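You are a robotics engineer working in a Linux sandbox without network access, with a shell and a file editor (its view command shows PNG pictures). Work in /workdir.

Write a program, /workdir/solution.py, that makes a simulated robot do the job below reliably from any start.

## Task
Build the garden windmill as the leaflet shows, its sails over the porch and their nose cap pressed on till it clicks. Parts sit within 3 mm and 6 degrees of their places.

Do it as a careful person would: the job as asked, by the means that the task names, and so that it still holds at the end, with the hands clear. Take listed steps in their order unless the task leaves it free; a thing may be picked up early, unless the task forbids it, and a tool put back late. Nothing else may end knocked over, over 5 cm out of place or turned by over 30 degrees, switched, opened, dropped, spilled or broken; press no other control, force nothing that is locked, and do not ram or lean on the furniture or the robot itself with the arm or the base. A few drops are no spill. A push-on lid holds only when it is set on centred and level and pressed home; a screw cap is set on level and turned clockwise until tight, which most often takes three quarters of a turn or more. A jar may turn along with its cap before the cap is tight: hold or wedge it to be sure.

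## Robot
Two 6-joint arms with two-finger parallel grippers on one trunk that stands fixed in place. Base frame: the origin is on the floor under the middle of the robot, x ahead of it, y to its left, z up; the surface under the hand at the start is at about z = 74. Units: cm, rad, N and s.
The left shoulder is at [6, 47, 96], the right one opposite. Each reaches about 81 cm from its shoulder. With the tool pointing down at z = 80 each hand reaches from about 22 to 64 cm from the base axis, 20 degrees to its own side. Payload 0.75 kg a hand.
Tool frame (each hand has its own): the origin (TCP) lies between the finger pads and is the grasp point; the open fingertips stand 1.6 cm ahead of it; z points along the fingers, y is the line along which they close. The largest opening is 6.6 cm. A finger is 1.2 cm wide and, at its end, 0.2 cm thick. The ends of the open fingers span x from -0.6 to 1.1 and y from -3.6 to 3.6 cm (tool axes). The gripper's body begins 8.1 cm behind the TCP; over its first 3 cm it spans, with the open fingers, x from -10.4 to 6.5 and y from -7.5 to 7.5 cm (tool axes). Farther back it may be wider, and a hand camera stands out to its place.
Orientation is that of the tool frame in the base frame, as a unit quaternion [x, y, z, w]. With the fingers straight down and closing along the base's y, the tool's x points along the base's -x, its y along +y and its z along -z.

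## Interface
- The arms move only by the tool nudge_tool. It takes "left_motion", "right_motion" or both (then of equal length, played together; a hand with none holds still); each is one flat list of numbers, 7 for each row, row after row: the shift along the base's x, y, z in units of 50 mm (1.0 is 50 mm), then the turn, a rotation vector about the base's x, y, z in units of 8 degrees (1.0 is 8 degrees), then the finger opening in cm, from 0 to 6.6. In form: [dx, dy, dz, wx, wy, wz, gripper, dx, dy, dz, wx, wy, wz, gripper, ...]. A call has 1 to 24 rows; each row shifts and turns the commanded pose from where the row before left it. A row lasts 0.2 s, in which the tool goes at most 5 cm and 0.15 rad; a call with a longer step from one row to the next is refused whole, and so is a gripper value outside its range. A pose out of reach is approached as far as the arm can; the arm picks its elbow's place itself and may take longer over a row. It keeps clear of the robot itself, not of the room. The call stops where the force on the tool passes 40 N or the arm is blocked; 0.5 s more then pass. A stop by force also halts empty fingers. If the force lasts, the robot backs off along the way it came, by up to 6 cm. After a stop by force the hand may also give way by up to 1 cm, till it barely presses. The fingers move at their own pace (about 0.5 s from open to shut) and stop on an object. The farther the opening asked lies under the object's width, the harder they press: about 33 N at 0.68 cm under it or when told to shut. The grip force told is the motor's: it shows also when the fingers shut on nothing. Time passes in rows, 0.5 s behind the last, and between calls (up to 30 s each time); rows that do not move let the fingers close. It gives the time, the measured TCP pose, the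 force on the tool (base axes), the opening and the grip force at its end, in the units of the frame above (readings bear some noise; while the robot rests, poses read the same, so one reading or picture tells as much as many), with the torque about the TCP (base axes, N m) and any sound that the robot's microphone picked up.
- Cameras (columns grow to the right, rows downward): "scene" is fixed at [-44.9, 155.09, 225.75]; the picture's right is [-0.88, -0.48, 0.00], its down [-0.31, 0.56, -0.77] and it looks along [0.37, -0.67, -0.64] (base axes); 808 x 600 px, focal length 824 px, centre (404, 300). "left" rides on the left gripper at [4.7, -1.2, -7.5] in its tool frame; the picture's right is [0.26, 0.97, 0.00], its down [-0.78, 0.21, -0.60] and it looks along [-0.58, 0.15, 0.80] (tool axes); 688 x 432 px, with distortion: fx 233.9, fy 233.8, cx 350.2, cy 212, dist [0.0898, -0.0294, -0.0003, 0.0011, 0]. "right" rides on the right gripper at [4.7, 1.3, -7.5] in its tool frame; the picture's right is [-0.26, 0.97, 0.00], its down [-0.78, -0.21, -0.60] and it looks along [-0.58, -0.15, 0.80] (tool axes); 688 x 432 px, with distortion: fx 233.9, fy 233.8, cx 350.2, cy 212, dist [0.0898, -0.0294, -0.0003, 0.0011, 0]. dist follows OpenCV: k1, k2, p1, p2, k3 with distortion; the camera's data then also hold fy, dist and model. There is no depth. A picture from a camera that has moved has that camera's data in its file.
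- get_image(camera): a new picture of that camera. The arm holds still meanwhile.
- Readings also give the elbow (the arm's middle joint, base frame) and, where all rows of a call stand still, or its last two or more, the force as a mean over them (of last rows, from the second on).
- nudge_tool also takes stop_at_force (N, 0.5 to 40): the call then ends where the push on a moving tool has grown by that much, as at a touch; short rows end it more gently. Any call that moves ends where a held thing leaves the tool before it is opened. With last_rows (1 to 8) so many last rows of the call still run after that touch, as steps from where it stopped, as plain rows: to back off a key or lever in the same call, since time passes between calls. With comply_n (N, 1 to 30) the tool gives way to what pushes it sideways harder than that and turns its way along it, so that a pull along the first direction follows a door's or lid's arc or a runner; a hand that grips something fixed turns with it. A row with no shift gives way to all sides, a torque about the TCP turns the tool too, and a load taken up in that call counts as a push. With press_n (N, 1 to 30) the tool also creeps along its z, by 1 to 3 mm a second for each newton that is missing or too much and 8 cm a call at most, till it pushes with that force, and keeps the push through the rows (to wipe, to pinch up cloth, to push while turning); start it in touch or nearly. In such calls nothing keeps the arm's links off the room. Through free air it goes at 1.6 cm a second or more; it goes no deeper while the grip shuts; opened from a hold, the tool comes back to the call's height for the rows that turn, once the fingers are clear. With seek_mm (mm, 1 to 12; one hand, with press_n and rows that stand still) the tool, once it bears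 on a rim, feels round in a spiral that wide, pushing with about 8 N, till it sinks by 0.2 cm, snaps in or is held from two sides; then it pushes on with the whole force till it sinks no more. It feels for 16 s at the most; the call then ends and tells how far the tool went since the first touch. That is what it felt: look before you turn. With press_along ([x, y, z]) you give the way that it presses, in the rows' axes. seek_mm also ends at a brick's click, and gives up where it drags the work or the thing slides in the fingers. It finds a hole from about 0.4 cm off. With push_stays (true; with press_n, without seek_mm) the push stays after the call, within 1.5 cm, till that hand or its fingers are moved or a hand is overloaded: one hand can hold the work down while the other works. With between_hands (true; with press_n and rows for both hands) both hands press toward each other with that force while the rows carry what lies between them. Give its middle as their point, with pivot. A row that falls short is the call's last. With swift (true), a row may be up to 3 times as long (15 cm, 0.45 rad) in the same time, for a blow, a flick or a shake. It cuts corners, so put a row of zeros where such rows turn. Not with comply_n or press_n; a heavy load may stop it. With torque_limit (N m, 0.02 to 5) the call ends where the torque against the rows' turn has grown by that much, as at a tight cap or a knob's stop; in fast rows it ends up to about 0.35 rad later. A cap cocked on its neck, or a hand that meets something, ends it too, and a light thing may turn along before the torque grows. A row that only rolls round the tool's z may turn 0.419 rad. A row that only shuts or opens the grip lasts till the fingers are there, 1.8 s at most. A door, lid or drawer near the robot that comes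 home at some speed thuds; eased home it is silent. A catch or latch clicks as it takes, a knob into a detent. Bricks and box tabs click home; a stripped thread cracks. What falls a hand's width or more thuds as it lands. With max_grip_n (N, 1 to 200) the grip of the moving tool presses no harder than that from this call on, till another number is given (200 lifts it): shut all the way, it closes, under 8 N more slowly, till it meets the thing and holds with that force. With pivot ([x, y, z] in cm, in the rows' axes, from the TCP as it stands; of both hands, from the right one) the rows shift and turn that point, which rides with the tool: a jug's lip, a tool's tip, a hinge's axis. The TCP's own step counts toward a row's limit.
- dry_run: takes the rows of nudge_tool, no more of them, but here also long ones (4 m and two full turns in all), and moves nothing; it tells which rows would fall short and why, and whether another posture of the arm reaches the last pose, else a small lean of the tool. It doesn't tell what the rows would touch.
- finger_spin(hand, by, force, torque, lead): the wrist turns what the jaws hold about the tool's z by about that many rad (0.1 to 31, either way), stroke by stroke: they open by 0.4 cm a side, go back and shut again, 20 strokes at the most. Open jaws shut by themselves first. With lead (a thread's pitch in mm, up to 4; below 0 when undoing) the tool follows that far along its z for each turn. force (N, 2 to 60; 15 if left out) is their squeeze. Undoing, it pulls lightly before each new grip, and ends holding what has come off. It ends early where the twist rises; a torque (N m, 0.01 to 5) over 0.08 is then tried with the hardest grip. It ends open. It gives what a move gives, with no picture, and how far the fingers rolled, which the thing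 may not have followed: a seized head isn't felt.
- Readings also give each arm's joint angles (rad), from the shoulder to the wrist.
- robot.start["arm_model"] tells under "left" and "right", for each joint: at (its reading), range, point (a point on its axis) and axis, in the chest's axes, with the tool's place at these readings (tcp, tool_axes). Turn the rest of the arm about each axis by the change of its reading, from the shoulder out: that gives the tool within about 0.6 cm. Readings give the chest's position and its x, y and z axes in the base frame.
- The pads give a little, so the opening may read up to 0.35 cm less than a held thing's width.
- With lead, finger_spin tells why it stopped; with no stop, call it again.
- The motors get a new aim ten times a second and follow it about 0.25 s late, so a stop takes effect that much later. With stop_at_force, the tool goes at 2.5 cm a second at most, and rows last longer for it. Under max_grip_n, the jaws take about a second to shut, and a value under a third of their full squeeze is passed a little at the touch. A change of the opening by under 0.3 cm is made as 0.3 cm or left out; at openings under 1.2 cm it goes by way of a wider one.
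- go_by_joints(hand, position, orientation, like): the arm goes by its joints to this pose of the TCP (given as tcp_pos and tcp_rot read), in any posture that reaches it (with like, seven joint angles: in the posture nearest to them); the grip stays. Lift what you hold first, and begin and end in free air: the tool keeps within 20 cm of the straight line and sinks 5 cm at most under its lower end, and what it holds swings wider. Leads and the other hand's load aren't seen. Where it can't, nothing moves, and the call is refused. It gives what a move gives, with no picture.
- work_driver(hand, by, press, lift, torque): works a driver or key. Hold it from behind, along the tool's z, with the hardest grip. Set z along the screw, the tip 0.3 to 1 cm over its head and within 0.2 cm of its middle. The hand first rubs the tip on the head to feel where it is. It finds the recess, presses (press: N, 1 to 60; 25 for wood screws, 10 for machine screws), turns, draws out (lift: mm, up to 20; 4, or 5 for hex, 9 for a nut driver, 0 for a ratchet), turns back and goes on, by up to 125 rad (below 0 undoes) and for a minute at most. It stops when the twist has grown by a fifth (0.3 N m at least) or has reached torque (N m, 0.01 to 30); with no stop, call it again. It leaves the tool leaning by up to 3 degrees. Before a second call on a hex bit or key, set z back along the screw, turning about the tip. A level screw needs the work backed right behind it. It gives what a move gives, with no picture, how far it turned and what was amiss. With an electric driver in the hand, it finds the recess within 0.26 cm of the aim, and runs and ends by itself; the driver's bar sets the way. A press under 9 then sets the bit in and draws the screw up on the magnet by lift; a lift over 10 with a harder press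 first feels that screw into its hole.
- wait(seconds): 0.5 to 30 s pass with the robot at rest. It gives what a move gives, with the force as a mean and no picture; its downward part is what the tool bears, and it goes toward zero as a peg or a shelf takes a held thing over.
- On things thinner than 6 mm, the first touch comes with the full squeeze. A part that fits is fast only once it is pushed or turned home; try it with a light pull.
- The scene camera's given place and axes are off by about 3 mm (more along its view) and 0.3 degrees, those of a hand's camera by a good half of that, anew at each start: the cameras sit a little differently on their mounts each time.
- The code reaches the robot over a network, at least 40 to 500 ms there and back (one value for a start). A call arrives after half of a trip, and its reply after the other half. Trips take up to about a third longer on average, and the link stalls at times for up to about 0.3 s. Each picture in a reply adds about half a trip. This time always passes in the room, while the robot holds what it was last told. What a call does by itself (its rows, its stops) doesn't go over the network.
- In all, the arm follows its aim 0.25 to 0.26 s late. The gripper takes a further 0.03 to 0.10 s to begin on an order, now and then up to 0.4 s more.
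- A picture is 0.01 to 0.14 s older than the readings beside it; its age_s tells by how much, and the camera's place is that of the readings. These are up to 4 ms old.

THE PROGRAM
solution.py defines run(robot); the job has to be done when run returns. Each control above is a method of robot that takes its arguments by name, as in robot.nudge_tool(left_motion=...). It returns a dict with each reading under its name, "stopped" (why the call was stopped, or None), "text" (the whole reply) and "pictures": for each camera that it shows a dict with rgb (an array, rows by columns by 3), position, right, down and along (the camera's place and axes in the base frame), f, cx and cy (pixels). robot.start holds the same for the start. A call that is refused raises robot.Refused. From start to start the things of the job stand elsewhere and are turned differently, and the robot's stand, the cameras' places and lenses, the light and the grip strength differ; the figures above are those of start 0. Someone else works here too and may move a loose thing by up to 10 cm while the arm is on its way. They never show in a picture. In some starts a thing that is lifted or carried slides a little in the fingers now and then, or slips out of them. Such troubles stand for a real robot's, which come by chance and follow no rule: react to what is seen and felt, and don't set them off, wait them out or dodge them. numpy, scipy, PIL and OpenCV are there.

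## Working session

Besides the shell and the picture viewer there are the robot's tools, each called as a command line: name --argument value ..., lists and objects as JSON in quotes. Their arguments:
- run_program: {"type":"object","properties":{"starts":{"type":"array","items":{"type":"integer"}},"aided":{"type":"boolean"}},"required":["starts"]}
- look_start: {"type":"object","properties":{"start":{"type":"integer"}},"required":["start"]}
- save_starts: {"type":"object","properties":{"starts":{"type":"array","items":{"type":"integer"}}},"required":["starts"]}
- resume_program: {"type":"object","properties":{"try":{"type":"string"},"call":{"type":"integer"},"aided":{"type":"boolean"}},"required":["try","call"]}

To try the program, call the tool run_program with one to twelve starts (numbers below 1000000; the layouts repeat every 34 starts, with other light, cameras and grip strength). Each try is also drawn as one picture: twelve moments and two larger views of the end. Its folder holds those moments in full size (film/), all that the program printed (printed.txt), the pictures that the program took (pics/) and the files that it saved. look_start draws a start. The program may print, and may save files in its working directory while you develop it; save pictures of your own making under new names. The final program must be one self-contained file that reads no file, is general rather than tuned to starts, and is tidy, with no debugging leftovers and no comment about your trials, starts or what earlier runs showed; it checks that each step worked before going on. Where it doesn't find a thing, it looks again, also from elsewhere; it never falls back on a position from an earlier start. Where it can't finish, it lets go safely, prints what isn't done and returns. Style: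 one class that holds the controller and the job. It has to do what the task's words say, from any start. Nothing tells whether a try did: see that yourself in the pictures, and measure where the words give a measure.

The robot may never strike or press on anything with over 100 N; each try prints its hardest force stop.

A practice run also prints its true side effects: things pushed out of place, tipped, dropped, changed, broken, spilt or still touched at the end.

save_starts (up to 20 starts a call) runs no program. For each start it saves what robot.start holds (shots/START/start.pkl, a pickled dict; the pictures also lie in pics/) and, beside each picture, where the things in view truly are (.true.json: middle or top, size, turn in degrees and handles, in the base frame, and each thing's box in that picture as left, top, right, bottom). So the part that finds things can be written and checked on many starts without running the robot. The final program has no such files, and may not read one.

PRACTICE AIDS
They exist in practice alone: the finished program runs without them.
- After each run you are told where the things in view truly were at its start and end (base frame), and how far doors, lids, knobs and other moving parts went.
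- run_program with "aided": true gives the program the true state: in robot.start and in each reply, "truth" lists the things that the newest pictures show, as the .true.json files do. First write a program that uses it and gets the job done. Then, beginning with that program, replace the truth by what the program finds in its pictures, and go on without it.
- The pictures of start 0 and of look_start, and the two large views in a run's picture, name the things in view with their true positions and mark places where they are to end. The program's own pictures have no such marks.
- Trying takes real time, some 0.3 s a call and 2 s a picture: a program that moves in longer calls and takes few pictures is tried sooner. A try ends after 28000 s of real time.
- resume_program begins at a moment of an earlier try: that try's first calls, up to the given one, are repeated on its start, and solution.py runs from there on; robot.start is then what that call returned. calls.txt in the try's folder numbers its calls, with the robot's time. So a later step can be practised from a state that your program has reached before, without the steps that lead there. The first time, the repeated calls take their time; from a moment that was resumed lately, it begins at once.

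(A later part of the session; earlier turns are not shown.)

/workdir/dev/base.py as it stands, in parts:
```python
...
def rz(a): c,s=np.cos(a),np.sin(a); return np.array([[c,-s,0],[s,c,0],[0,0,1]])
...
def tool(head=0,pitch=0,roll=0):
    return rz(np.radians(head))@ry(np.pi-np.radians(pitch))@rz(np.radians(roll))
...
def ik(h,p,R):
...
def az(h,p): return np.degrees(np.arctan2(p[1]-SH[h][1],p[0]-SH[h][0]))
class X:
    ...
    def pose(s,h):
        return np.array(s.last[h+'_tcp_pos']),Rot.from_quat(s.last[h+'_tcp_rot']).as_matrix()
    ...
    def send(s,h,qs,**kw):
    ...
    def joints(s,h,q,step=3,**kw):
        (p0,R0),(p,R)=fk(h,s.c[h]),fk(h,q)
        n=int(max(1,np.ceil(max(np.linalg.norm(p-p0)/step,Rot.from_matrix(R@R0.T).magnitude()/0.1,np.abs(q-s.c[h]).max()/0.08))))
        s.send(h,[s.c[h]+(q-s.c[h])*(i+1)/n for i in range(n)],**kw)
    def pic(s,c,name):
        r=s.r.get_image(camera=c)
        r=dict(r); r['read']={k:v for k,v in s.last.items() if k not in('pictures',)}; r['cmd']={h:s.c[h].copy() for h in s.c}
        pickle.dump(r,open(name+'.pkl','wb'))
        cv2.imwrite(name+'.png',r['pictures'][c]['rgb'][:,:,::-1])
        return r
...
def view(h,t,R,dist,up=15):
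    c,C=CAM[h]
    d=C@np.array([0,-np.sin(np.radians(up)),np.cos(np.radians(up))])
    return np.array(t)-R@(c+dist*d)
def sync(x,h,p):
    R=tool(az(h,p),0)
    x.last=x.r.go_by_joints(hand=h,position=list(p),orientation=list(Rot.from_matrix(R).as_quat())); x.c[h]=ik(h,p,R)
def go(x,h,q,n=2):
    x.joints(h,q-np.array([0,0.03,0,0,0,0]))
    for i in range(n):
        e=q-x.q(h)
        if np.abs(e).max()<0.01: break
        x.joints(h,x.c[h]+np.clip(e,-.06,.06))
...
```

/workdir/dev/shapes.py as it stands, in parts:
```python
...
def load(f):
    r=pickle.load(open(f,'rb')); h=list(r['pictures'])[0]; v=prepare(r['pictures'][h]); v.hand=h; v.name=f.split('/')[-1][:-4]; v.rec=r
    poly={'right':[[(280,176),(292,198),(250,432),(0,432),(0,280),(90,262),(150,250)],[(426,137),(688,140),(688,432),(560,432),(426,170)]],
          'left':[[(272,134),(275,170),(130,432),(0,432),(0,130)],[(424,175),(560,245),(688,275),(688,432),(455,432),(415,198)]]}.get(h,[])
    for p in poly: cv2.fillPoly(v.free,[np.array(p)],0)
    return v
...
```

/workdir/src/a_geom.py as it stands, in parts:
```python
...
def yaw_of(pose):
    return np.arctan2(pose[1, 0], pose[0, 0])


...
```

View /workdir/start0/pics/000_scene.png

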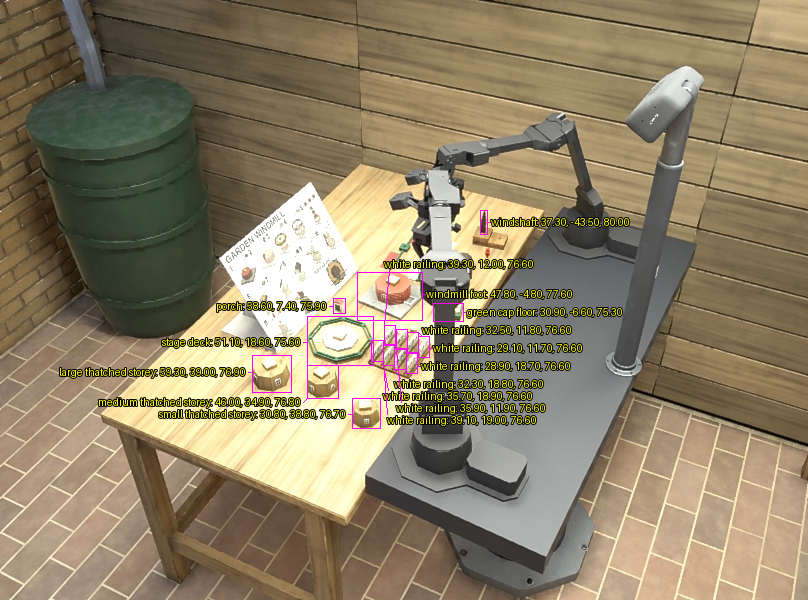

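```bash
cd /workdir && ls runs/004_start0 runs/008_start0 | head -120; cat shots/0/pics/000_scene.true.json | head -60; cat dev/mont.py
```

```text
runs/004_start0:
calls.txt
film.png
leaf0.pkl
leaf0.png
leaf1.pkl
leaf1.png
leaf2.pkl
leaf2.png
leaf3.pkl
leaf3.png
leaf4.pkl
leaf4.png
leaf5.pkl
leaf5.png
leaf6.pkl
leaf6.png
leaf7.pkl
leaf7.png
leaf8.pkl
leaf8.png
leaf9.pkl
leaf9.png
printed.txt
scene.pkl
scene.png
solution.py

runs/008_start0:
calls.txt
deck0.pkl
deck0.png
deck4.pkl
deck4.png
deck5.pkl
deck5.png
deck6.pkl
deck6.png
deck7.pkl
deck7.png
film
film.png
floor0.pkl
floor0.png
floor1.pkl
floor1.png
floor2.pkl
floor2.png
floor3.pkl
floor3.png
floor4.pkl
floor4.png
floor5.pkl
floor5.png
foot0.pkl
foot0.png
foot1.pkl
foot1.png
foot2.pkl
foot2.png
foot3.pkl
foot3.png
foot4.pkl
foot4.png
foot5.pkl
foot5.png
foot6.pkl
foot6.png
large0.pkl
large0.png
large4.pkl
large4.png
large5.pkl
large5.png
large6.pkl
large6.png
lfoot0.pkl
lfoot0.png
lfoot2.pkl
lfoot2.png
lfoot3.pkl
lfoot3.png
lfoot4.pkl
lfoot4.png
lfoot5.pkl
lfoot5.png
lfoot6.pkl
lfoot6.png
log.pkl
medium0.pkl
medium0.png
medium1.pkl
medium1.png
medium2.pkl
medium2.png
medium3.pkl
medium3.png
medium4.pkl
medium4.png
medium5.pkl
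medium5.png
nose0.pkl
nose0.png
nose1.pkl
nose1.png
nose2.pkl
nose2.png
pics
porch0.pkl
porch0.png
porch1.pkl
porch1.png
porch2.pkl
porch2.png
porch3.pkl
porch3.png
porch4.pkl
porch4.png
printed.txt
rack0.pkl
{"time_s": 0.0, "things": [{"name": "windmill foot", "centre": [47.8, -4.8, 77.6], "size": [15.0, 15.0, 7.2], "yaw": -94.0, "tilt": 0, "foot_top_z": [74.0, 81.2], "box": [357, 272, 422, 320]}, {"name": "porch", "centre": [58.6, 7.4, 75.9], "size": [2.6, 1.8, 3.9], "yaw": -173.0, "tilt": 0, "foot_top_z": [74.0, 77.9], "box": [333, 298, 345, 313]}, {"name": "stage deck", "centre": [51.1, 18.6, 75.6], "size": [16.6, 16.6, 3.2], "yaw": -86.0, "tilt": 0, "foot_top_z": [74.0, 77.2], "box": [307, 316, 373, 365]}, {"name": "white railing", "centre": [28.9, 18.7, 76.6], "size": [5.4, 0.5, 3.2], "yaw": -89.0, "tilt": 0, "foot_top_z": [75.0, 78.2], "box": [406, 352, 417, 373]}, {"name": "white railing", "centre": [29.1, 11.7, 76.6], "size": [5.4, 0.5, 3.2], "yaw": -89.0, "tilt": 0, "foot_top_z": [75.0, 78.2], "box": [418, 336, 429, 357]}, {"name": "white railing", "centre": [32.3, 18.8, 76.6], "size": [5.4, 0.5, 3.2], "yaw": -89.0, "tilt": 0, "foot_top_z": [75.0, 78.2], "box": [394, 348, 406, 369]}, {"name": "white railing", "centre": [32.5, 11.8, 76.6], "size": [5.4, 0.5, 3.2], "yaw": -89.0, "tilt": 0, "foot_top_z": [75.0, 78.2], "box": [407, 332, 418, 353]}, {"name": "white railing", "centre": [35.7, 18.9, 76.6], "size": [5.4, 0.5, 3.2], "yaw": -89.0, "tilt": 0, "foot_top_z": [75.0, 78.2], "box": [383, 344, 394, 365]}, {"name": "white railing", "centre": [35.9, 11.9, 76.6], "size": [5.4, 0.5, 3.2], "yaw": -89.0, "tilt": 0, "foot_top_z": [75.0, 78.2], "box": [396, 329, 407, 349]}, {"name": "white railing", "centre": [39.1, 19.0, 76.6], "size": [5.4, 0.5, 3.2], "yaw": -89.0, "tilt":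 0, "foot_top_z": [75.0, 78.2], "box": [371, 340, 383, 361]}, {"name": "white railing", "centre": [39.3, 12.0, 76.6], "size": [5.4, 0.5, 3.2], "yaw": -89.0, "tilt": 0, "foot_top_z": [75.0, 78.2], "box": [384, 325, 395, 345]}, {"name": "large thatched storey", "centre": [59.3, 39.0, 76.9], "size": [9.2, 9.2, 5.8], "yaw": -27.0, "tilt": 0, "foot_top_z": [74.0, 79.8], "box": [252, 355, 291, 392]}, {"name": "medium thatched storey", "centre": [46.0, 34.9, 76.8], "size": [8.0, 8.0, 5.6], "yaw": 79.0, "tilt": 0, "foot_top_z": [74.0, 79.6], "box": [307, 365, 338, 398]}, {"name": "small thatched storey", "centre": [30.8, 38.8, 76.7], "size": [6.8, 6.8, 5.4], "yaw": -144.0, "tilt": 0, "foot_top_z": [74.0, 79.4], "box": [352, 398, 380, 428]}, {"name": "green cap floor", "centre": [30.9, -6.6, 75.3], "size": [5.8, 7.8, 2.6], "yaw": 108.0, "tilt": 0, "foot_top_z": [74.0, 76.6], "box": [433, 303, 463, 321]}, {"name": "windshaft", "centre": [37.3, -43.5, 80.0], "size": [2.0, 1.6, 10.9], "yaw": -79.0, "tilt": 0, "foot_top_z": [74.6, 85.5], "box": [480, 210, 487, 234]}]}import cv2,numpy as np,sys,glob
# mont.py out cols scale [crop x0,y0,x1,y1 | -] files...
out,cols,sc,crop=sys.argv[1],int(sys.argv[2]),float(sys.argv[3]),sys.argv[4]
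ims=[]
for f in sys.argv[5:]:
    im=cv2.imread(f)
    if crop!='-':
        a,b,c,d=map(int,crop.split(',')); im=im[b:d,a:c]
    im=cv2.resize(im,None,fx=sc,fy=sc,interpolation=cv2.INTER_CUBIC if sc>1 else cv2.INTER_AREA)
    cv2.putText(im,f.split('/')[-1][:-4],(3,14),0,0.5,(255,0,255),1)
    ims.append(im)
H=max(i.shape[0] for i in ims);W=max(i.shape[1] for i in ims)
ims=[cv2.copyMakeBorder(i,0,H-i.shape[0],0,W-i.shape[1],0) for i in ims]
while len(ims)%cols: ims.append(np.zeros_like(ims[0]))
cv2.imwrite(out,np.vstack([np.hstack(ims[i:i+cols]) for i in range(0,len(ims),cols)]))
```

```bash
cd /workdir && python3 dev/mont.py tmp/a.png 3 0.9 - runs/004_start0/leaf[0-8].png
```

```text
(no output)
```

View /workdir/tmp/a.png

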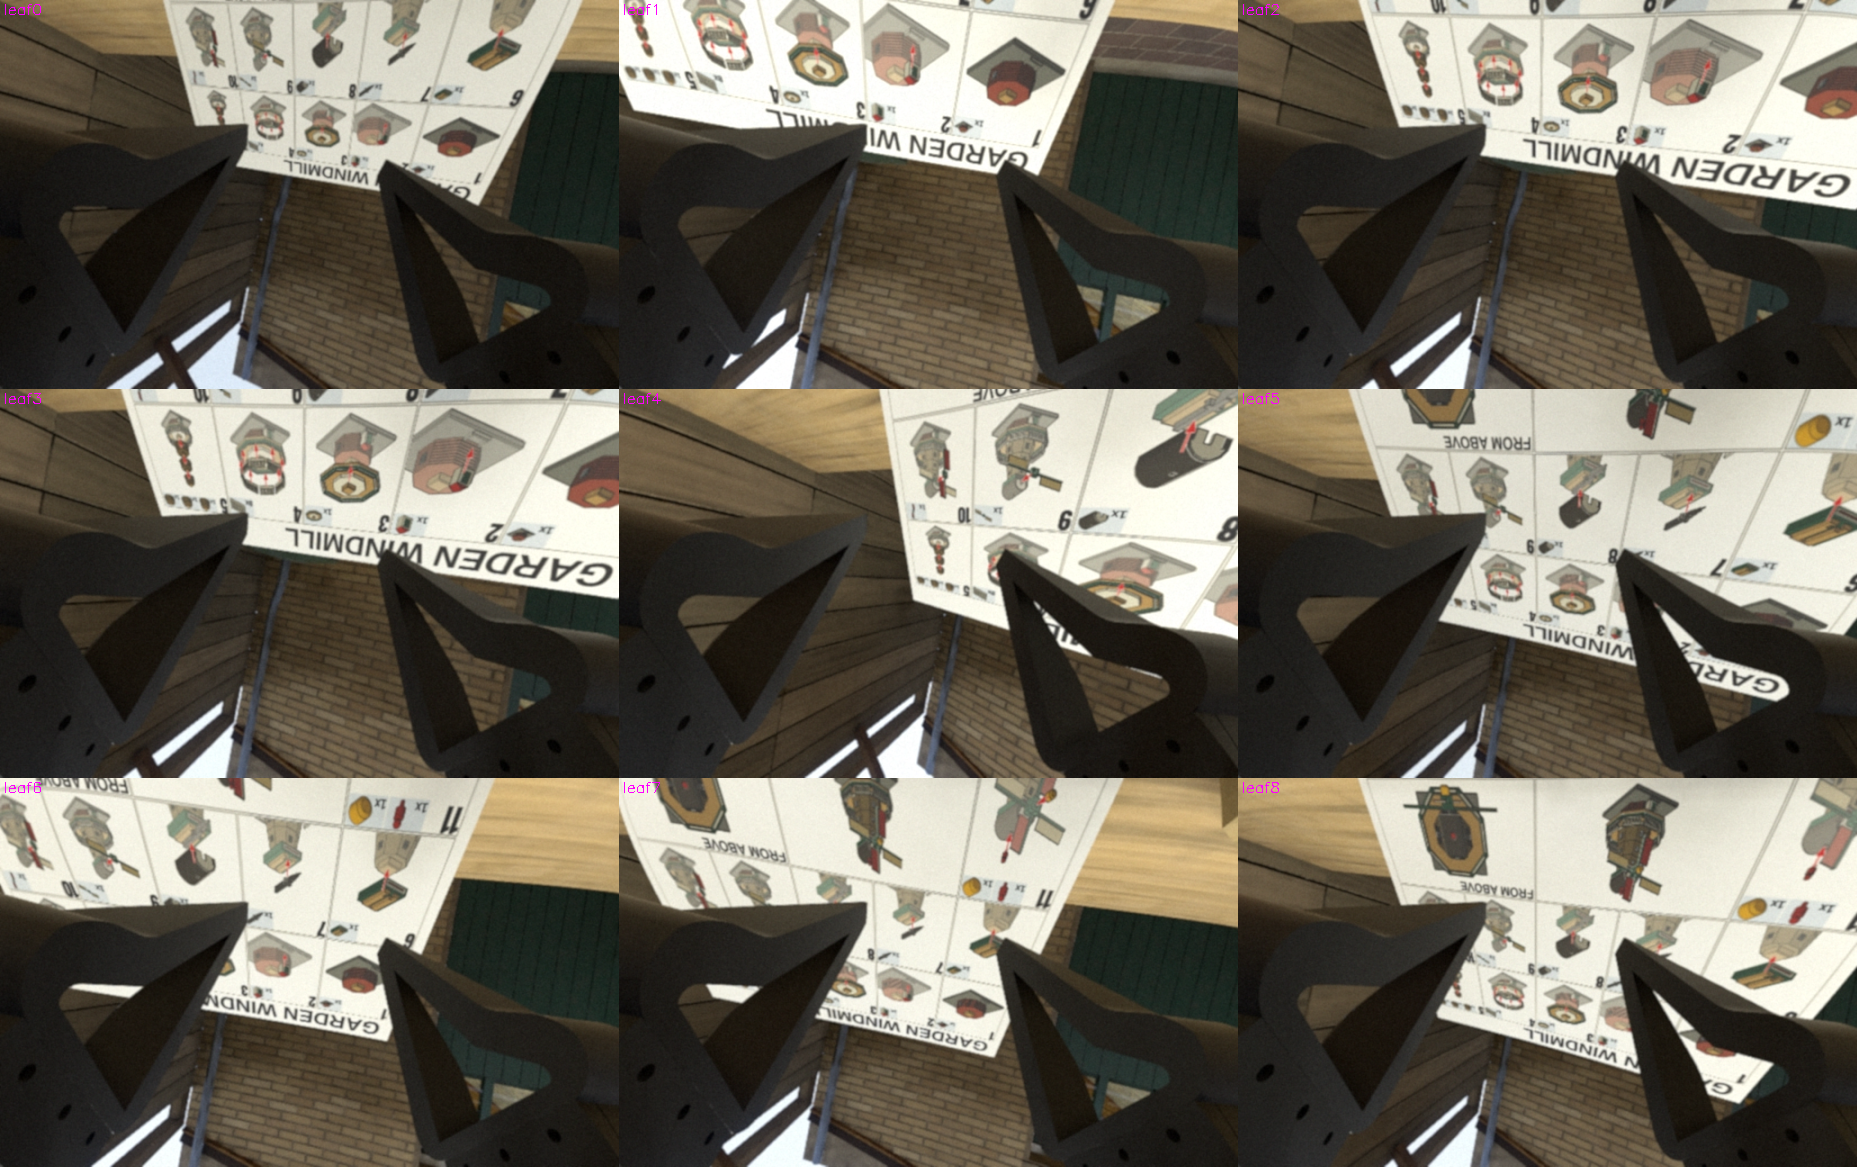

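```bash
cd /workdir && cat > tmp/p.py <<'E'
import sys; sys.path.insert(0,'dev')
from shapes import *
files,Cs,P,poses=pickle.load(open('/workdir/tmp/ba.pkl','rb'))
for k in P: print(k,{a:round(float(b),2) for a,b in P[k].items()}); 
print({k:(np.round(v,2) if np.ndim(v)==1 else (v[:2,3].round(2),round(yaw_of(v)/DEG,1))) for k,v in poses.items()})
E
python3 tmp/p.py; cd dev; python3 kerr.py | cut -c1-130 | awk 'NR%2==1'
```

```text
foot {'hs': 1.21, 'w0': 9.37, 'w1': 9.59, 'h': 5.72, 'peg': 2.82, 'top': 7.2, 'fx': 1.35, 'ft': 0.35, 'fy': 6.74, 'fz': 1.85}
deck {'z0': -0.0, 'hp': 0.93, 'hw': 1.51, 'r0': 7.11, 'r1': 7.42, 'r2': 8.0, 'r3': 8.3, 'sl': 2.73, 'wc': 9.27, 'h': 1.81, 'peg': 2.95, 'top': 3.2}
large {'w0': 9.2, 'w1': 8.01, 'h': 4.42, 'peg': 3.01, 'top': 5.8, 'ww': 1.37, 'wh': 1.55, 'wz': 2.09}
medium {'w0': 8.0, 'w1': 6.8, 'h': 4.21, 'peg': 3.01, 'top': 5.6, 'ww': 1.21, 'wh': 1.33, 'wz': 1.99}
small {'w0': 6.8, 'w1': 5.59, 'h': 4.04, 'peg': 3.02, 'top': 5.4, 'ww': 1.06, 'wh': 1.11, 'wz': 1.9}
floor {'w': 5.8, 'l': 7.76, 'h': 1.78, 'top': 2.6, 'tx': 1.85, 'tb': 3.39, 'ge': 2.92, 'gx': 0.49, 'c0': -2.94, 'c1': -2.07, 'cx': 1.11, 'tf': -3.41}
porch {'w': 2.6, 'd': 1.77, 'h': 3.21, 'rw': 2.5, 'top': 3.9, 'dw': 1.52, 'd0': 0.64, 'd1': 2.9}
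rack {'w': 13.95, 'l': 12.36, 'h': 0.9, 'row': 3.4, 'rl': 13.52, 'g': 0.31, 'g2': 0.67, 'hr': 1.68, 'col': 7.0, 'b': 1.06, 't': 2.65, 'bw': 0.38, 'bt': 0.36, 'sp': 0.82}
white {'hub': 2.78, 'huby': 2.77, 'hx': 0.85, 'hy': 1.27, 'h': 1.12, 'L': 11.54, 'sw': 0.63, 's0': 0.0, 's1': 0.51, 'b0': 3.2, 'b1': 11.52, 'bw': 3.4, 'z0': 0.1, 'z1': 0.35}
red {'hub': 2.76, 'huby': 2.77, 'hx': 0.96, 'hy': 0.66, 'h': 1.1, 'L': 11.55, 'sw': 0.62, 's0': 0.0, 's1': 0.48, 'b0': 3.2, 'b1': 11.48, 'bw': 3.39, 'z0': 0.1, 'z1': 0.32}
roof {'w': 5.79, 'l': 7.86, 'h0': 1.2, 'h': 4.06, 'e': -0.03, 'n': 0.45, 'f': 1.86, 'nh': 1.7, 'hw': 0.71, 'hl': 0.67, 'hy': -0.06}
shaft {'t': 0.79, 'z1': 7.58, 'c0': 5.0, 'c1': 5.71, 't2': 0.74, 'd2': 1.18, 'z2': 8.65, 't3': 0.55, 'd3': 0.87, 'z3': 9.98, 'pin': 0.46, 'bw': 5.98, 'y0': -2.49, 'y1': 2.49, 'y2': -7.47, 'bh': 3.17, 'bl': 1.98, 'hw': 0.74, 'hy': -5.47}
fin {'pin': 0.52, 'z0': 1.05, 'd': 1.23, 'z1': 2.5, 'z2': 2.71, 'b': 1.19, 'bh': 1.11, 'zb': 3.09}
nose {'d': 2.02, 'h': 1.55, 'top': 2.24}
{'foot': array([ 47.83,  -4.82, -93.89]), 'deck': array([ 51.12,  18.54, -86.45]), 'large': array([ 59.32,  39.  , -27.18]), 'medium': array([46.01, 34.94, 79.21]), 'small': array([  30.75,   38.82, -143.9 ]), 'floor': array([ 30.88,  -6.59, 108.23]), 'porch': array([  58.57,    7.4 , -173.84]), 'rack': array([ 34.06,  15.34, -88.56]), 'white': array([ 46.18, -26.43,  93.01]), 'red': array([ 56.63, -27.48,  96.61]), 'roof': array([ 35.92, -26.3 ,  24.24]), 'shaft': array([ 37.32, -43.51, -79.36]), 'fin': array([ 31.68, -35.73,  -0.27]), 'nose': array([34.57,  6.16,  1.  ])}
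right mount [4.6609, 1.2449, -7.4025, -0.4472, -0.5835, 1.7606] [0.037 0.026 0.044 0.002 0.001 0.001]
floor1    1.02  0.83  1.14 -0.00  1.43  1.40 | tool   5.0   0.3  -3.2  -0.5   0.7   1.0 | dq     4    -9     5    15    -2    18
floor3    1.02  0.84  1.14  0.00  1.43 -1.40 | tool   0.7  -0.5  -3.7   0.2  -1.2   0.9 | dq    -9    -6    -2    17     1     5
floor5    1.28  0.60  1.68 -0.67  0.92  1.92 | tool   4.8   0.5  -4.3  -0.3   0.9   1.5 | dq     8    -8     4    21    -3    18
foot1     0.80  0.70  1.15 -0.00  1.13  0.00 | tool   2.5   0.8  -3.1  -0.7  -0.5   1.3 | dq    -3   -21    30    14   -18    13
foot3     0.55  0.57  1.57  0.74  0.76 -1.42 | tool   2.1  -0.9  -3.1   0.3  -0.6   1.4 | dq    -9    -9    17    21    -7    -2
foot5     0.76  0.51  1.58  0.01  0.63 -1.08 | tool   1.7  -0.7  -3.3   0.1  -0.7   1.4 | dq    -8   -12    13    22    -8    -1
red0      0.41  0.75  1.23 -0.00  1.17  0.00 | tool   2.7  -0.1  -1.6  -0.7  -0.2   1.1 | dq    -5   -15    22    14   -11     8
red5      0.68  0.75  1.37 -0.61  1.06  1.80 | tool   4.8  -0.9  -1.7  -0.2   0.6   1.2 | dq     6    -5    10    10    -6    24
roof0     0.58  0.24  2.10  0.00  0.81 -0.00 | tool   2.6   0.8  -2.0  -0.6  -0.3   1.2 | dq    -4   -14    14    14    -5     7
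roof2     0.59  0.44  1.81 -0.00  1.16  2.88 | tool   3.4  -2.0  -1.7   0.6   0.3   1.1 | dq     2     5   -12    12     5    16
roof4     0.21  0.29  2.19  0.74  0.83 -2.16 | tool   3.6  -1.3  -2.3   0.4  -0.5   1.1 | dq   -17     2    -1     8     5    -3
roof6     0.58  0.65  1.52  0.00  1.49  2.93 | tool   3.2  -2.0  -1.8   0.7   0.2   0.7 | dq     0     8   -17    13     8    11
shaft1    0.14  0.20  1.82  0.01  1.38  1.42 | tool   2.7  -0.6  -1.7  -0.4   0.6   0.9 | dq     1    -8     3    11    -1    15
deck0    -0.57  0.68  1.24  0.00  1.22 -0.01 | tool   1.2   2.8  -3.5  -2.7   1.2   0.9 | dq   -12     6   -23    49    38   -14
deck5    -0.26  0.69  1.40 -0.59  1.11  1.81 | tool   2.0  -1.7   0.7   2.2   2.0   1.0 | dq    -9    15   -36    52    42   -23
deck7    -0.54  0.81  1.01  0.00  1.32  2.81 | tool   2.5   0.8  -3.1   3.1  -0.6   0.7 | dq   -17    32   -71    49    67   -18
large4   -0.41  0.73  1.31  0.59  1.12 -1.75 | tool  -1.2  -2.4  -7.2  -0.5  -2.7   0.9 | dq   -21     7   -21    43    40   -14
lfoot0   -0.90  0.67  1.34  0.01  0.61 -0.01 | tool   2.7   0.1  -0.8  -1.1   1.3   2.2 | dq    -7     1    -9    39    30     1
lfoot3   -1.11  0.82  1.10  0.61  0.92 -1.23 | tool  -1.8   0.2  -4.2  -1.7  -1.5   1.5 | dq   -14     4   -12    44    34    -7
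lfoot5   -0.92  0.76  1.09  0.02  0.85 -1.10 | tool   1.8   1.9  -1.2  -2.1  -0.9   1.7 | dq   -13     4   -15    48    36   -14
medium1  -0.28  0.60  1.46 -0.00  1.35  1.41 | tool   2.8   1.8  -5.5   0.8   3.2   0.4 | dq   -16    16   -43    50    51   -19
medium3  -0.31  0.61  1.44 -0.00  1.35 -1.42 | tool  -0.5   2.2  -5.4  -1.5  -2.4   0.6 | dq   -17     2   -21    42    38   -14
medium5   0.04  0.41  1.93 -0.68  0.92  2.00 | tool  -0.6  -2.9   0.0   2.4   1.5   1.4 | dq   -13     7   -26    57    36   -30
porch0   -0.65  0.86  1.17  0.00  0.60 -0.00 | tool   2.2  -1.6  -0.3  -1.6   0.9   1.9 | dq   -14     1    -4    63    18   -31
porch3   -0.52  0.89  1.13 -0.57  0.70  1.01 | tool   2.5  -3.7   2.2   0.5   2.3   1.9 | dq    -9    11   -26    60    38   -26
rack0    -0.86  0.39  1.79  0.00  0.95 -0.01 | tool   0.8   4.6  -3.4  -2.3   1.3   1.5 | dq    -8     3   -20    48    39    -9
```

```bash
cd /workdir && cat > tmp/exp.py <<'E'
DQ={'right':np.array([-3,-7,3,14,-3,10])/1e3,'left':np.array([-13,11,-27,48,42,-15])/1e3}
def grip(x,h,g,**kw):
    x.g[h]=g; x.send(h,[x.c[h]]*3,**kw)
def to(x,h,p,R,n=2):
    q=ik(h,p,R)
    if q is None: print('noik',h,p); return
    go(x,h,q-DQ[h],n)
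def grasp_R(h,p,close_yaw,sym=180,lean=0):
    a=az(h,p); best=None
    for k in range(-4,5):
        head=close_yaw-90+k*sym
        if best is None or abs(head-a)<abs(best-a): best=head
    return tool(best,lean)
def run(robot):
    x=X(robot)
    sync(x,'left',[30,40,105]); sync(x,'right',[35,-20,102])
    for h,p in (('left',[35,55,92]),('right',[45,-55,92])):
        to(x,h,np.array(p)+[0,0,10],tool(az(h,p),-25),0); to(x,h,p,tool(az(h,p),-25),0)
        for g in (6.6,4.5,3,1.5,0.5,0):
            grip(x,h,g); x.pic(h,f'f_{h}{g}'); print(h,g,x.last[h+'_grip_width'],x.last[h+'_gripper_force'],end='; ')
        grip(x,h,6.6); to(x,h,np.array(p)+[0,0,14],tool(az(h,p),0),0)
    other={'left':'right','right':'left'}
    show=np.array([36,0,112.])
    def watch(o):
        R=tool(az(o,show),118); p=view(o,show-[0,0,4],R,19,up=22)
        x.last=robot.go_by_joints(hand=o,position=list(p),orientation=list(Rot.from_matrix(R).as_quat())); x.c[o]=ik(o,p,R)
    def handle(h,name,p,yaw,sym,w,lean=0):
        p=np.array(p,float); R=grasp_R(h,p,yaw,sym,lean); x.g[h]=w
        to(x,h,p+[0,0,22],grasp_R(h,p,yaw,sym,lean+15),0); to(x,h,p+[0,0,5],R); to(x,h,p+[0,0,2.5],R); to(x,h,p,R); x.pic(h,name+'_a')
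        grip(x,h,0); x.pic(h,name+'_b'); print(name,x.last[h+'_grip_width'],end='; ')
        to(x,h,p+[0,0,6],R,0); to(x,h,p+[0,0,22],grasp_R(h,p,yaw,sym,lean+15),0)
        for i,roll in enumerate((0,90)):
            to(x,h,show,tool(az(h,show),25,roll),1); x.pic(other[h],f'{name}_u{i}')
        x.pic(h,name+'_c')
        to(x,h,p+[0,0,22],grasp_R(h,p,yaw,sym,lean+15),0); to(x,h,p+[0,0,5],R); to(x,h,p+[0,0,2],R); to(x,h,p,R); grip(x,h,w); to(x,h,p+[0,0,6],R,0); to(x,h,p+[0,0,22],grasp_R(h,p,yaw,sym,lean+15),0)
    watch('right')
    handle('left','small',[30.75,38.82,79.6],-143.9,90,5)
    handle('left','deck',[51.12,18.54,77.4],-86.45,90,5)
    handle('left','nose',[34.57,6.16,76],az('left',[34.57,6.16])+90,180,5)
    x.g['left']=6.6; to(x,'left',[30,40,105],tool(0),0)
    sync(x,'right',[35,-30,105]); watch('left')
    handle('right','floor',[30.88,-6.59,77.4],108.23,180,6)
    handle('right','roof',[35.92,-26.3,75.9],24.24,180,6.6)
    handle('right','white',[46.18,-26.43,75.8],183,180,4.5)
    x.g['right']=3
    for i,roll in enumerate((0,90,170,-90)):
        to(x,'right',show-[0,0,10],tool(az('right',show),10,roll),1); x.pic('left',f'hand{i}')
    sync(x,'left',[30,40,105])
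    h='right'; p=np.array([47.83,-4.82,81.4]); R=grasp_R(h,p,-93.89,90,10); x.g[h]=5
    to(x,h,p+[0,0,10],R,0); to(x,h,p+[0,0,3],R); to(x,h,p,R); x.pic(h,'foot_a'); grip(x,h,0); x.pic(h,'foot_b')
    print('foot',x.last[h+'_grip_width'],x.last[h+'_wrist_force'])
    to(x,h,p+[0,0,3],R); x.pic(h,'foot_c'); print(x.last[h+'_grip_width'],x.last[h+'_wrist_force'],x.pose(h)[0],x.q(h)-x.c[h])
    R2=rz(0.7)@R if R[0,1]>-0.7 else rz(-0.7)@R
    to(x,h,p+[-3,-5,3],R2); x.pic(h,'foot_d'); x.pic('scene','foot_s'); to(x,h,p+[-3,-5,0],R2); grip(x,h,5); to(x,h,p+[-3,-5,10],R2,0)
    pickle.dump(x.log,open('log.pkl','wb'))
E
cat dev/base.py tmp/exp.py > solution.py
```

```text
(no output)
```

run_program --starts '[0]' --aided true

```text
start 0: the program crashed; ended at 45 s after 35 calls; force stops 0; side effects: none; picture: runs/010_start0/film.png
truly, at the start (base frame, cm): windmill foot middle [47.8, -4.8, 77.6], turned -94.0 degrees; porch middle [58.6, 7.4, 75.9], turned -173.0 degrees; stage deck middle [51.1, 18.6, 75.6], turned -86.0 degrees; white railing middle [28.9, 18.7, 76.6], turned -89.0 degrees; white railing middle [29.1, 11.7, 76.6], turned -89.0 degrees; white railing middle [32.3, 18.8, 76.6], turned -89.0 degrees; white railing middle [32.5, 11.8, 76.6], turned -89.0 degrees; white railing middle [35.7, 18.9, 76.6], turned -89.0 degrees; white railing middle [35.9, 11.9, 76.6], turned -89.0 degrees; white railing middle [39.1, 19.0, 76.6], turned -89.0 degrees; white railing middle [39.3, 12.0, 76.6], turned -89.0 degrees; large thatched storey middle [59.3, 39.0, 76.9], turned -27.0 degrees; medium thatched storey middle [46.0, 34.9, 76.8], turned 79.0 degrees; small thatched storey middle [30.8, 38.8, 76.7], turned -144.0 degrees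; green cap floor middle [30.9, -6.6, 75.3], turned 108.0 degrees; windshaft middle [37.3, -43.5, 80.0], turned -79.0 degrees
truly, at the end (base frame, cm): windmill foot middle [47.8, -4.8, 77.6], turned -94.0 degrees; porch middle [58.6, 7.4, 75.9], turned -173.0 degrees; stage deck middle [51.1, 18.6, 75.6], turned -86.0 degrees; white railing middle [28.9, 18.7, 76.6], turned -89.0 degrees; white railing middle [29.1, 11.7, 76.6], turned -89.0 degrees; white railing middle [32.3, 18.8, 76.6], turned -89.0 degrees; white railing middle [32.5, 11.8, 76.6], turned -89.0 degrees; white railing middle [35.7, 18.9, 76.6], turned -89.0 degrees; white railing middle [35.9, 11.9, 76.6], turned -89.0 degrees; white railing middle [39.1, 19.0, 76.6], turned -89.0 degrees; white railing middle [39.3, 12.0, 76.6], turned -89.0 degrees; large thatched storey middle [59.3, 39.0, 76.9], turned -27.0 degrees; medium thatched storey middle [46.0, 34.9, 76.8], turned 79.0 degrees; small thatched storey middle [30.8, 38.8, 76.7], turned -144.0 degrees; green cap floor middle [30.9, -6.6, 75.3], turned 108.0 degrees; windshaft middle [37.3, -43.5, 80.0], turned -79.0 degrees
left 6.6 6.59 0.0; left 4.5 4.51 0.0; left 3 3.0 0.1; left 1.5 1.52 0.1; left 0.5 0.59 0.0; left 0 0.0 26.0; right 6.6 6.59 0.1; right 4.5 4.51 0.1; right 3 3.0 0.1; right 1.5 1.52 0.0; right 0.5 0.59 0.1; right 0 0.0 25.7; Traceback (most recent call last):
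  File "<frozen runpy>", line 203, in _run_module_as_main
  File "<frozen runpy>", line 88, in _run_code
  File "solution.py", line 112, in run
    watch('right')
    ~~~~~^^^^^^^^^
  File "solution.py", line 102, in watch
    x.last=robot.go_by_joints(hand=o,position=list(p),orientation=list(Rot.from_matrix(R).as_quat())); x.c[o]=ik(o,p,R)
           ~~~~~~~~~~~~~~~~~~^^^^^^^^^^^^^^^^^^^^^^^^^^^^^^^^^^^^^^^^^^^^^^^^^^^^^^^^^^^^^^^^^^^^^^^^
           ~~~~~~~~~~~~^^
Refused: it found no way there; nothing moved
```

```bash
cd /workdir && cat > tmp/p.py <<'E'
import sys; sys.path.insert(0,'dev')
from base import *
show=np.array([36,0,112.])
for o in ('right','left'):
  for pitch in (100,118):
    R=tool(az(o,show),pitch); p=view(o,show-[0,0,4],R,19,up=22); print(o,p,ik(o,p,R))
  print(ik(o,show,tool(az(o,show),25)))
E
python3 tmp/p.py; python3 dev/mont.py tmp/a.png 3 0.9 - runs/010_start0/f_left{6.6,3,0.5}.png runs/010_start0/f_right{6.6,3,0.5}.png runs/010_start0/f_right{4.5,1.5,0}.png
```

```text
right [ 30.276  -9.098 106.213] [ 1.     0.012  2.442 -0.003 -1.058  0.002]
right [ 30.856  -8.189 102.979] [ 1.     0.397  2.356 -0.002 -1.671  0.001]
[ 1.003  0.479  0.744 -0.     1.482  0.   ]
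left [ 30.192   9.044 106.213] [-1.004  0.012  2.442 -0.001 -1.058  0.001]
left [ 30.772   8.135 102.979] [-1.004  0.397  2.356 -0.001 -1.671  0.   ]
[-1.003  0.479  0.744  0.     1.482 -0.   ]
```

View /workdir/tmp/a.png

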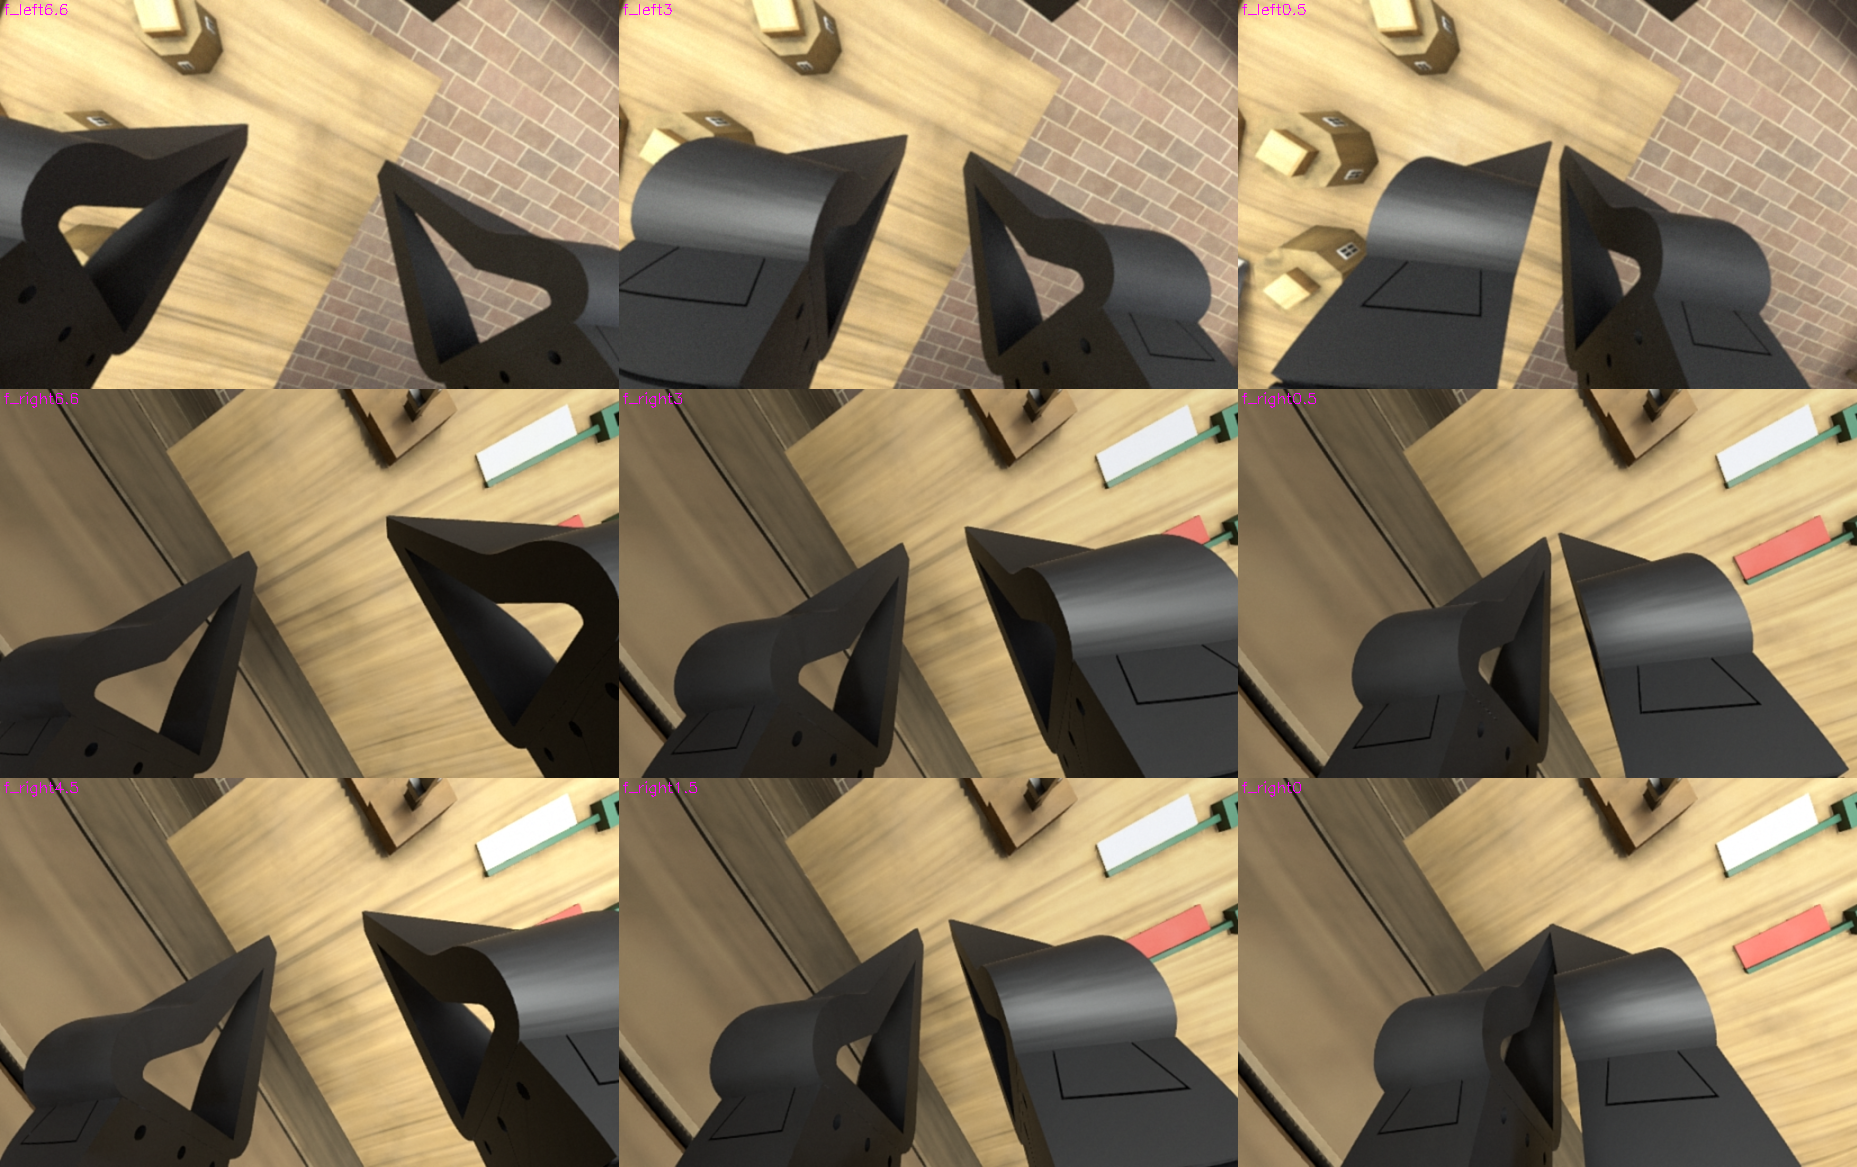

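```bash
cd /workdir && python3 - <<'E'
s=open('tmp/exp.py').read()
a=s.index("    for h,p in (('left',[35,55,92])"); b=s.index("    other=")
s=s[:a]+s[b:]
a=s.index("        R=tool(az(o,show),118)"); b=s.index("    def handle")
s=s[:a]+'''        to(x,o,[28,-14 if o=='right' else 14,106],tool(az(o,show),25),0)
        for pitch in (118,105,95,85):
            R=tool(az(o,show),pitch); p=view(o,show-[0,0,4],R,19,up=22)
            try:
                x.last=robot.go_by_joints(hand=o,position=list(p),orientation=list(Rot.from_matrix(R).as_quat())); x.c[o]=ik(o,p,R); print('watch',pitch,x.q(o),x.c[o]); return
            except robot.Refused as e: print(pitch,e)
        R=tool(az(o,show),105); p=view(o,show-[0,0,4],R,19,up=22); x.joints(o,ik(o,p,R)); print('rows',x.q(o),x.c[o])
'''+s[b:]
open('tmp/exp.py','w').write(s)
E
cat dev/base.py tmp/exp.py > solution.py
```

```text
(no output)
```

run_program --starts '[0]' --aided true

```text
start 0: the program ran to its end; ended at 380 s after 232 calls; force stops 2, the hardest at 40 N; side effects: none; picture: runs/011_start0/film.png
truly, at the start (base frame, cm): windmill foot middle [47.8, -4.8, 77.6], turned -94.0 degrees; porch middle [58.6, 7.4, 75.9], turned -173.0 degrees; stage deck middle [51.1, 18.6, 75.6], turned -86.0 degrees; white railing middle [28.9, 18.7, 76.6], turned -89.0 degrees; white railing middle [29.1, 11.7, 76.6], turned -89.0 degrees; white railing middle [32.3, 18.8, 76.6], turned -89.0 degrees; white railing middle [32.5, 11.8, 76.6], turned -89.0 degrees; white railing middle [35.7, 18.9, 76.6], turned -89.0 degrees; white railing middle [35.9, 11.9, 76.6], turned -89.0 degrees; white railing middle [39.1, 19.0, 76.6], turned -89.0 degrees; white railing middle [39.3, 12.0,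 76.6], turned -89.0 degrees; large thatched storey middle [59.3, 39.0, 76.9], turned -27.0 degrees; medium thatched storey middle [46.0, 34.9, 76.8], turned 79.0 degrees; small thatched storey middle [30.8, 38.8, 76.7], turned -144.0 degrees; green cap floor middle [30.9, -6.6, 75.3], turned 108.0 degrees; windshaft middle [37.3, -43.5, 80.0], turned -79.0 degrees
truly, at the end (base frame, cm): windmill foot middle [47.9, -6.4, 77.6], turned -102.0 degrees; porch middle [58.6, 7.4, 75.9], turned -173.0 degrees; stage deck middle [50.9, 18.5, 75.6], turned -87.0 degrees; white railing middle [28.7, 19.4, 76.6], turned -87.0 degrees; white railing middle [29.0, 12.4, 76.6], turned -87.0 degrees; white railing middle [32.1, 19.6, 76.6], turned -87.0 degrees; white railing middle [32.4, 12.6, 76.6], turned -87.0 degrees; white railing middle [35.5, 19.7, 76.6], turned -87.0 degrees; white railing middle [35.8, 12.7, 76.6], turned -87.0 degrees; white railing middle [38.9, 19.8, 76.6], turned -87.0 degrees; white railing middle [39.2, 12.8, 76.6], turned -87.0 degrees; large thatched storey middle [59.3, 39.0, 76.9], turned -27.0 degrees; medium thatched storey middle [46.0, 34.9, 76.8], turned 79.0 degrees; small thatched storey middle [29.9, 38.3, 76.7], turned -144.0 degrees; green cap floor middle [30.6, -6.6, 75.3], turned 108.0 degrees; windshaft middle [37.3, -43.5, 80.0], turned -79.0 degrees
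118 it found no way there; nothing moved
105 it found no way there; nothing moved
watch 95 [ 1.    -0.08   2.421  0.002 -0.846  0.002] [ 1.    -0.08   2.424 -0.004 -0.861  0.003]
small 2.89; deck 2.92; nose 0.0; 118 it found no way there; nothing moved
105 it found no way there; nothing moved
watch 95 [-1.002 -0.079  2.424 -0.    -0.855  0.005] [-1.004 -0.08   2.424 -0.002 -0.861  0.001]
floor 3.7; roof 5.7; white 2.74; foot 3.0 [4.0, 1.7, 13.5]
3.0 [1.6, 2.0, -20.8] [47.61 -5.14 82.61] [ 0.004  0.117  0.016 -0.015  0.007  0.001]
NOTE stops so far: 1, the hardest at 40 N
NOTE stopped in row 4 (right hand): the force on the tool passed its limit at 40 N (the readings are from after the stop); the commanded pose is now the measured one
NOTE stops so far: 1, the hardest at 40 N
NOTE stops so far: 1, the hardest at 40 N
NOTE stops so far: 2, the hardest at 40 N
NOTE stopped in row 3 (right hand): the force on the tool passed its limit at 40 N (the readings are from after the stop); the commanded pose is now the measured one
NOTE stops so far: 2, the hardest at 40 N
NOTE stops so far: 2, the hardest at 40 N
NOTE stops so far: 2, the hardest at 40 N
NOTE stops so far: 2, the hardest at 40 N
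```

```bash
cd /workdir; R=runs/011_start0; python3 dev/mont.py tmp/a.png 3 0.9 - $R/{small,deck,floor,roof,white}_u0.png $R/{roof,floor}_u1.png $R/foot_{a,b,c,d,s}.png;  python3 dev/mont.py tmp/b.png 3 0.9 - $R/hand{0,1,2,3}.png $R/{small,deck,floor,roof,white}_c.png $R/nose_{a,b,u0}.png
```

```text
(no output)
```

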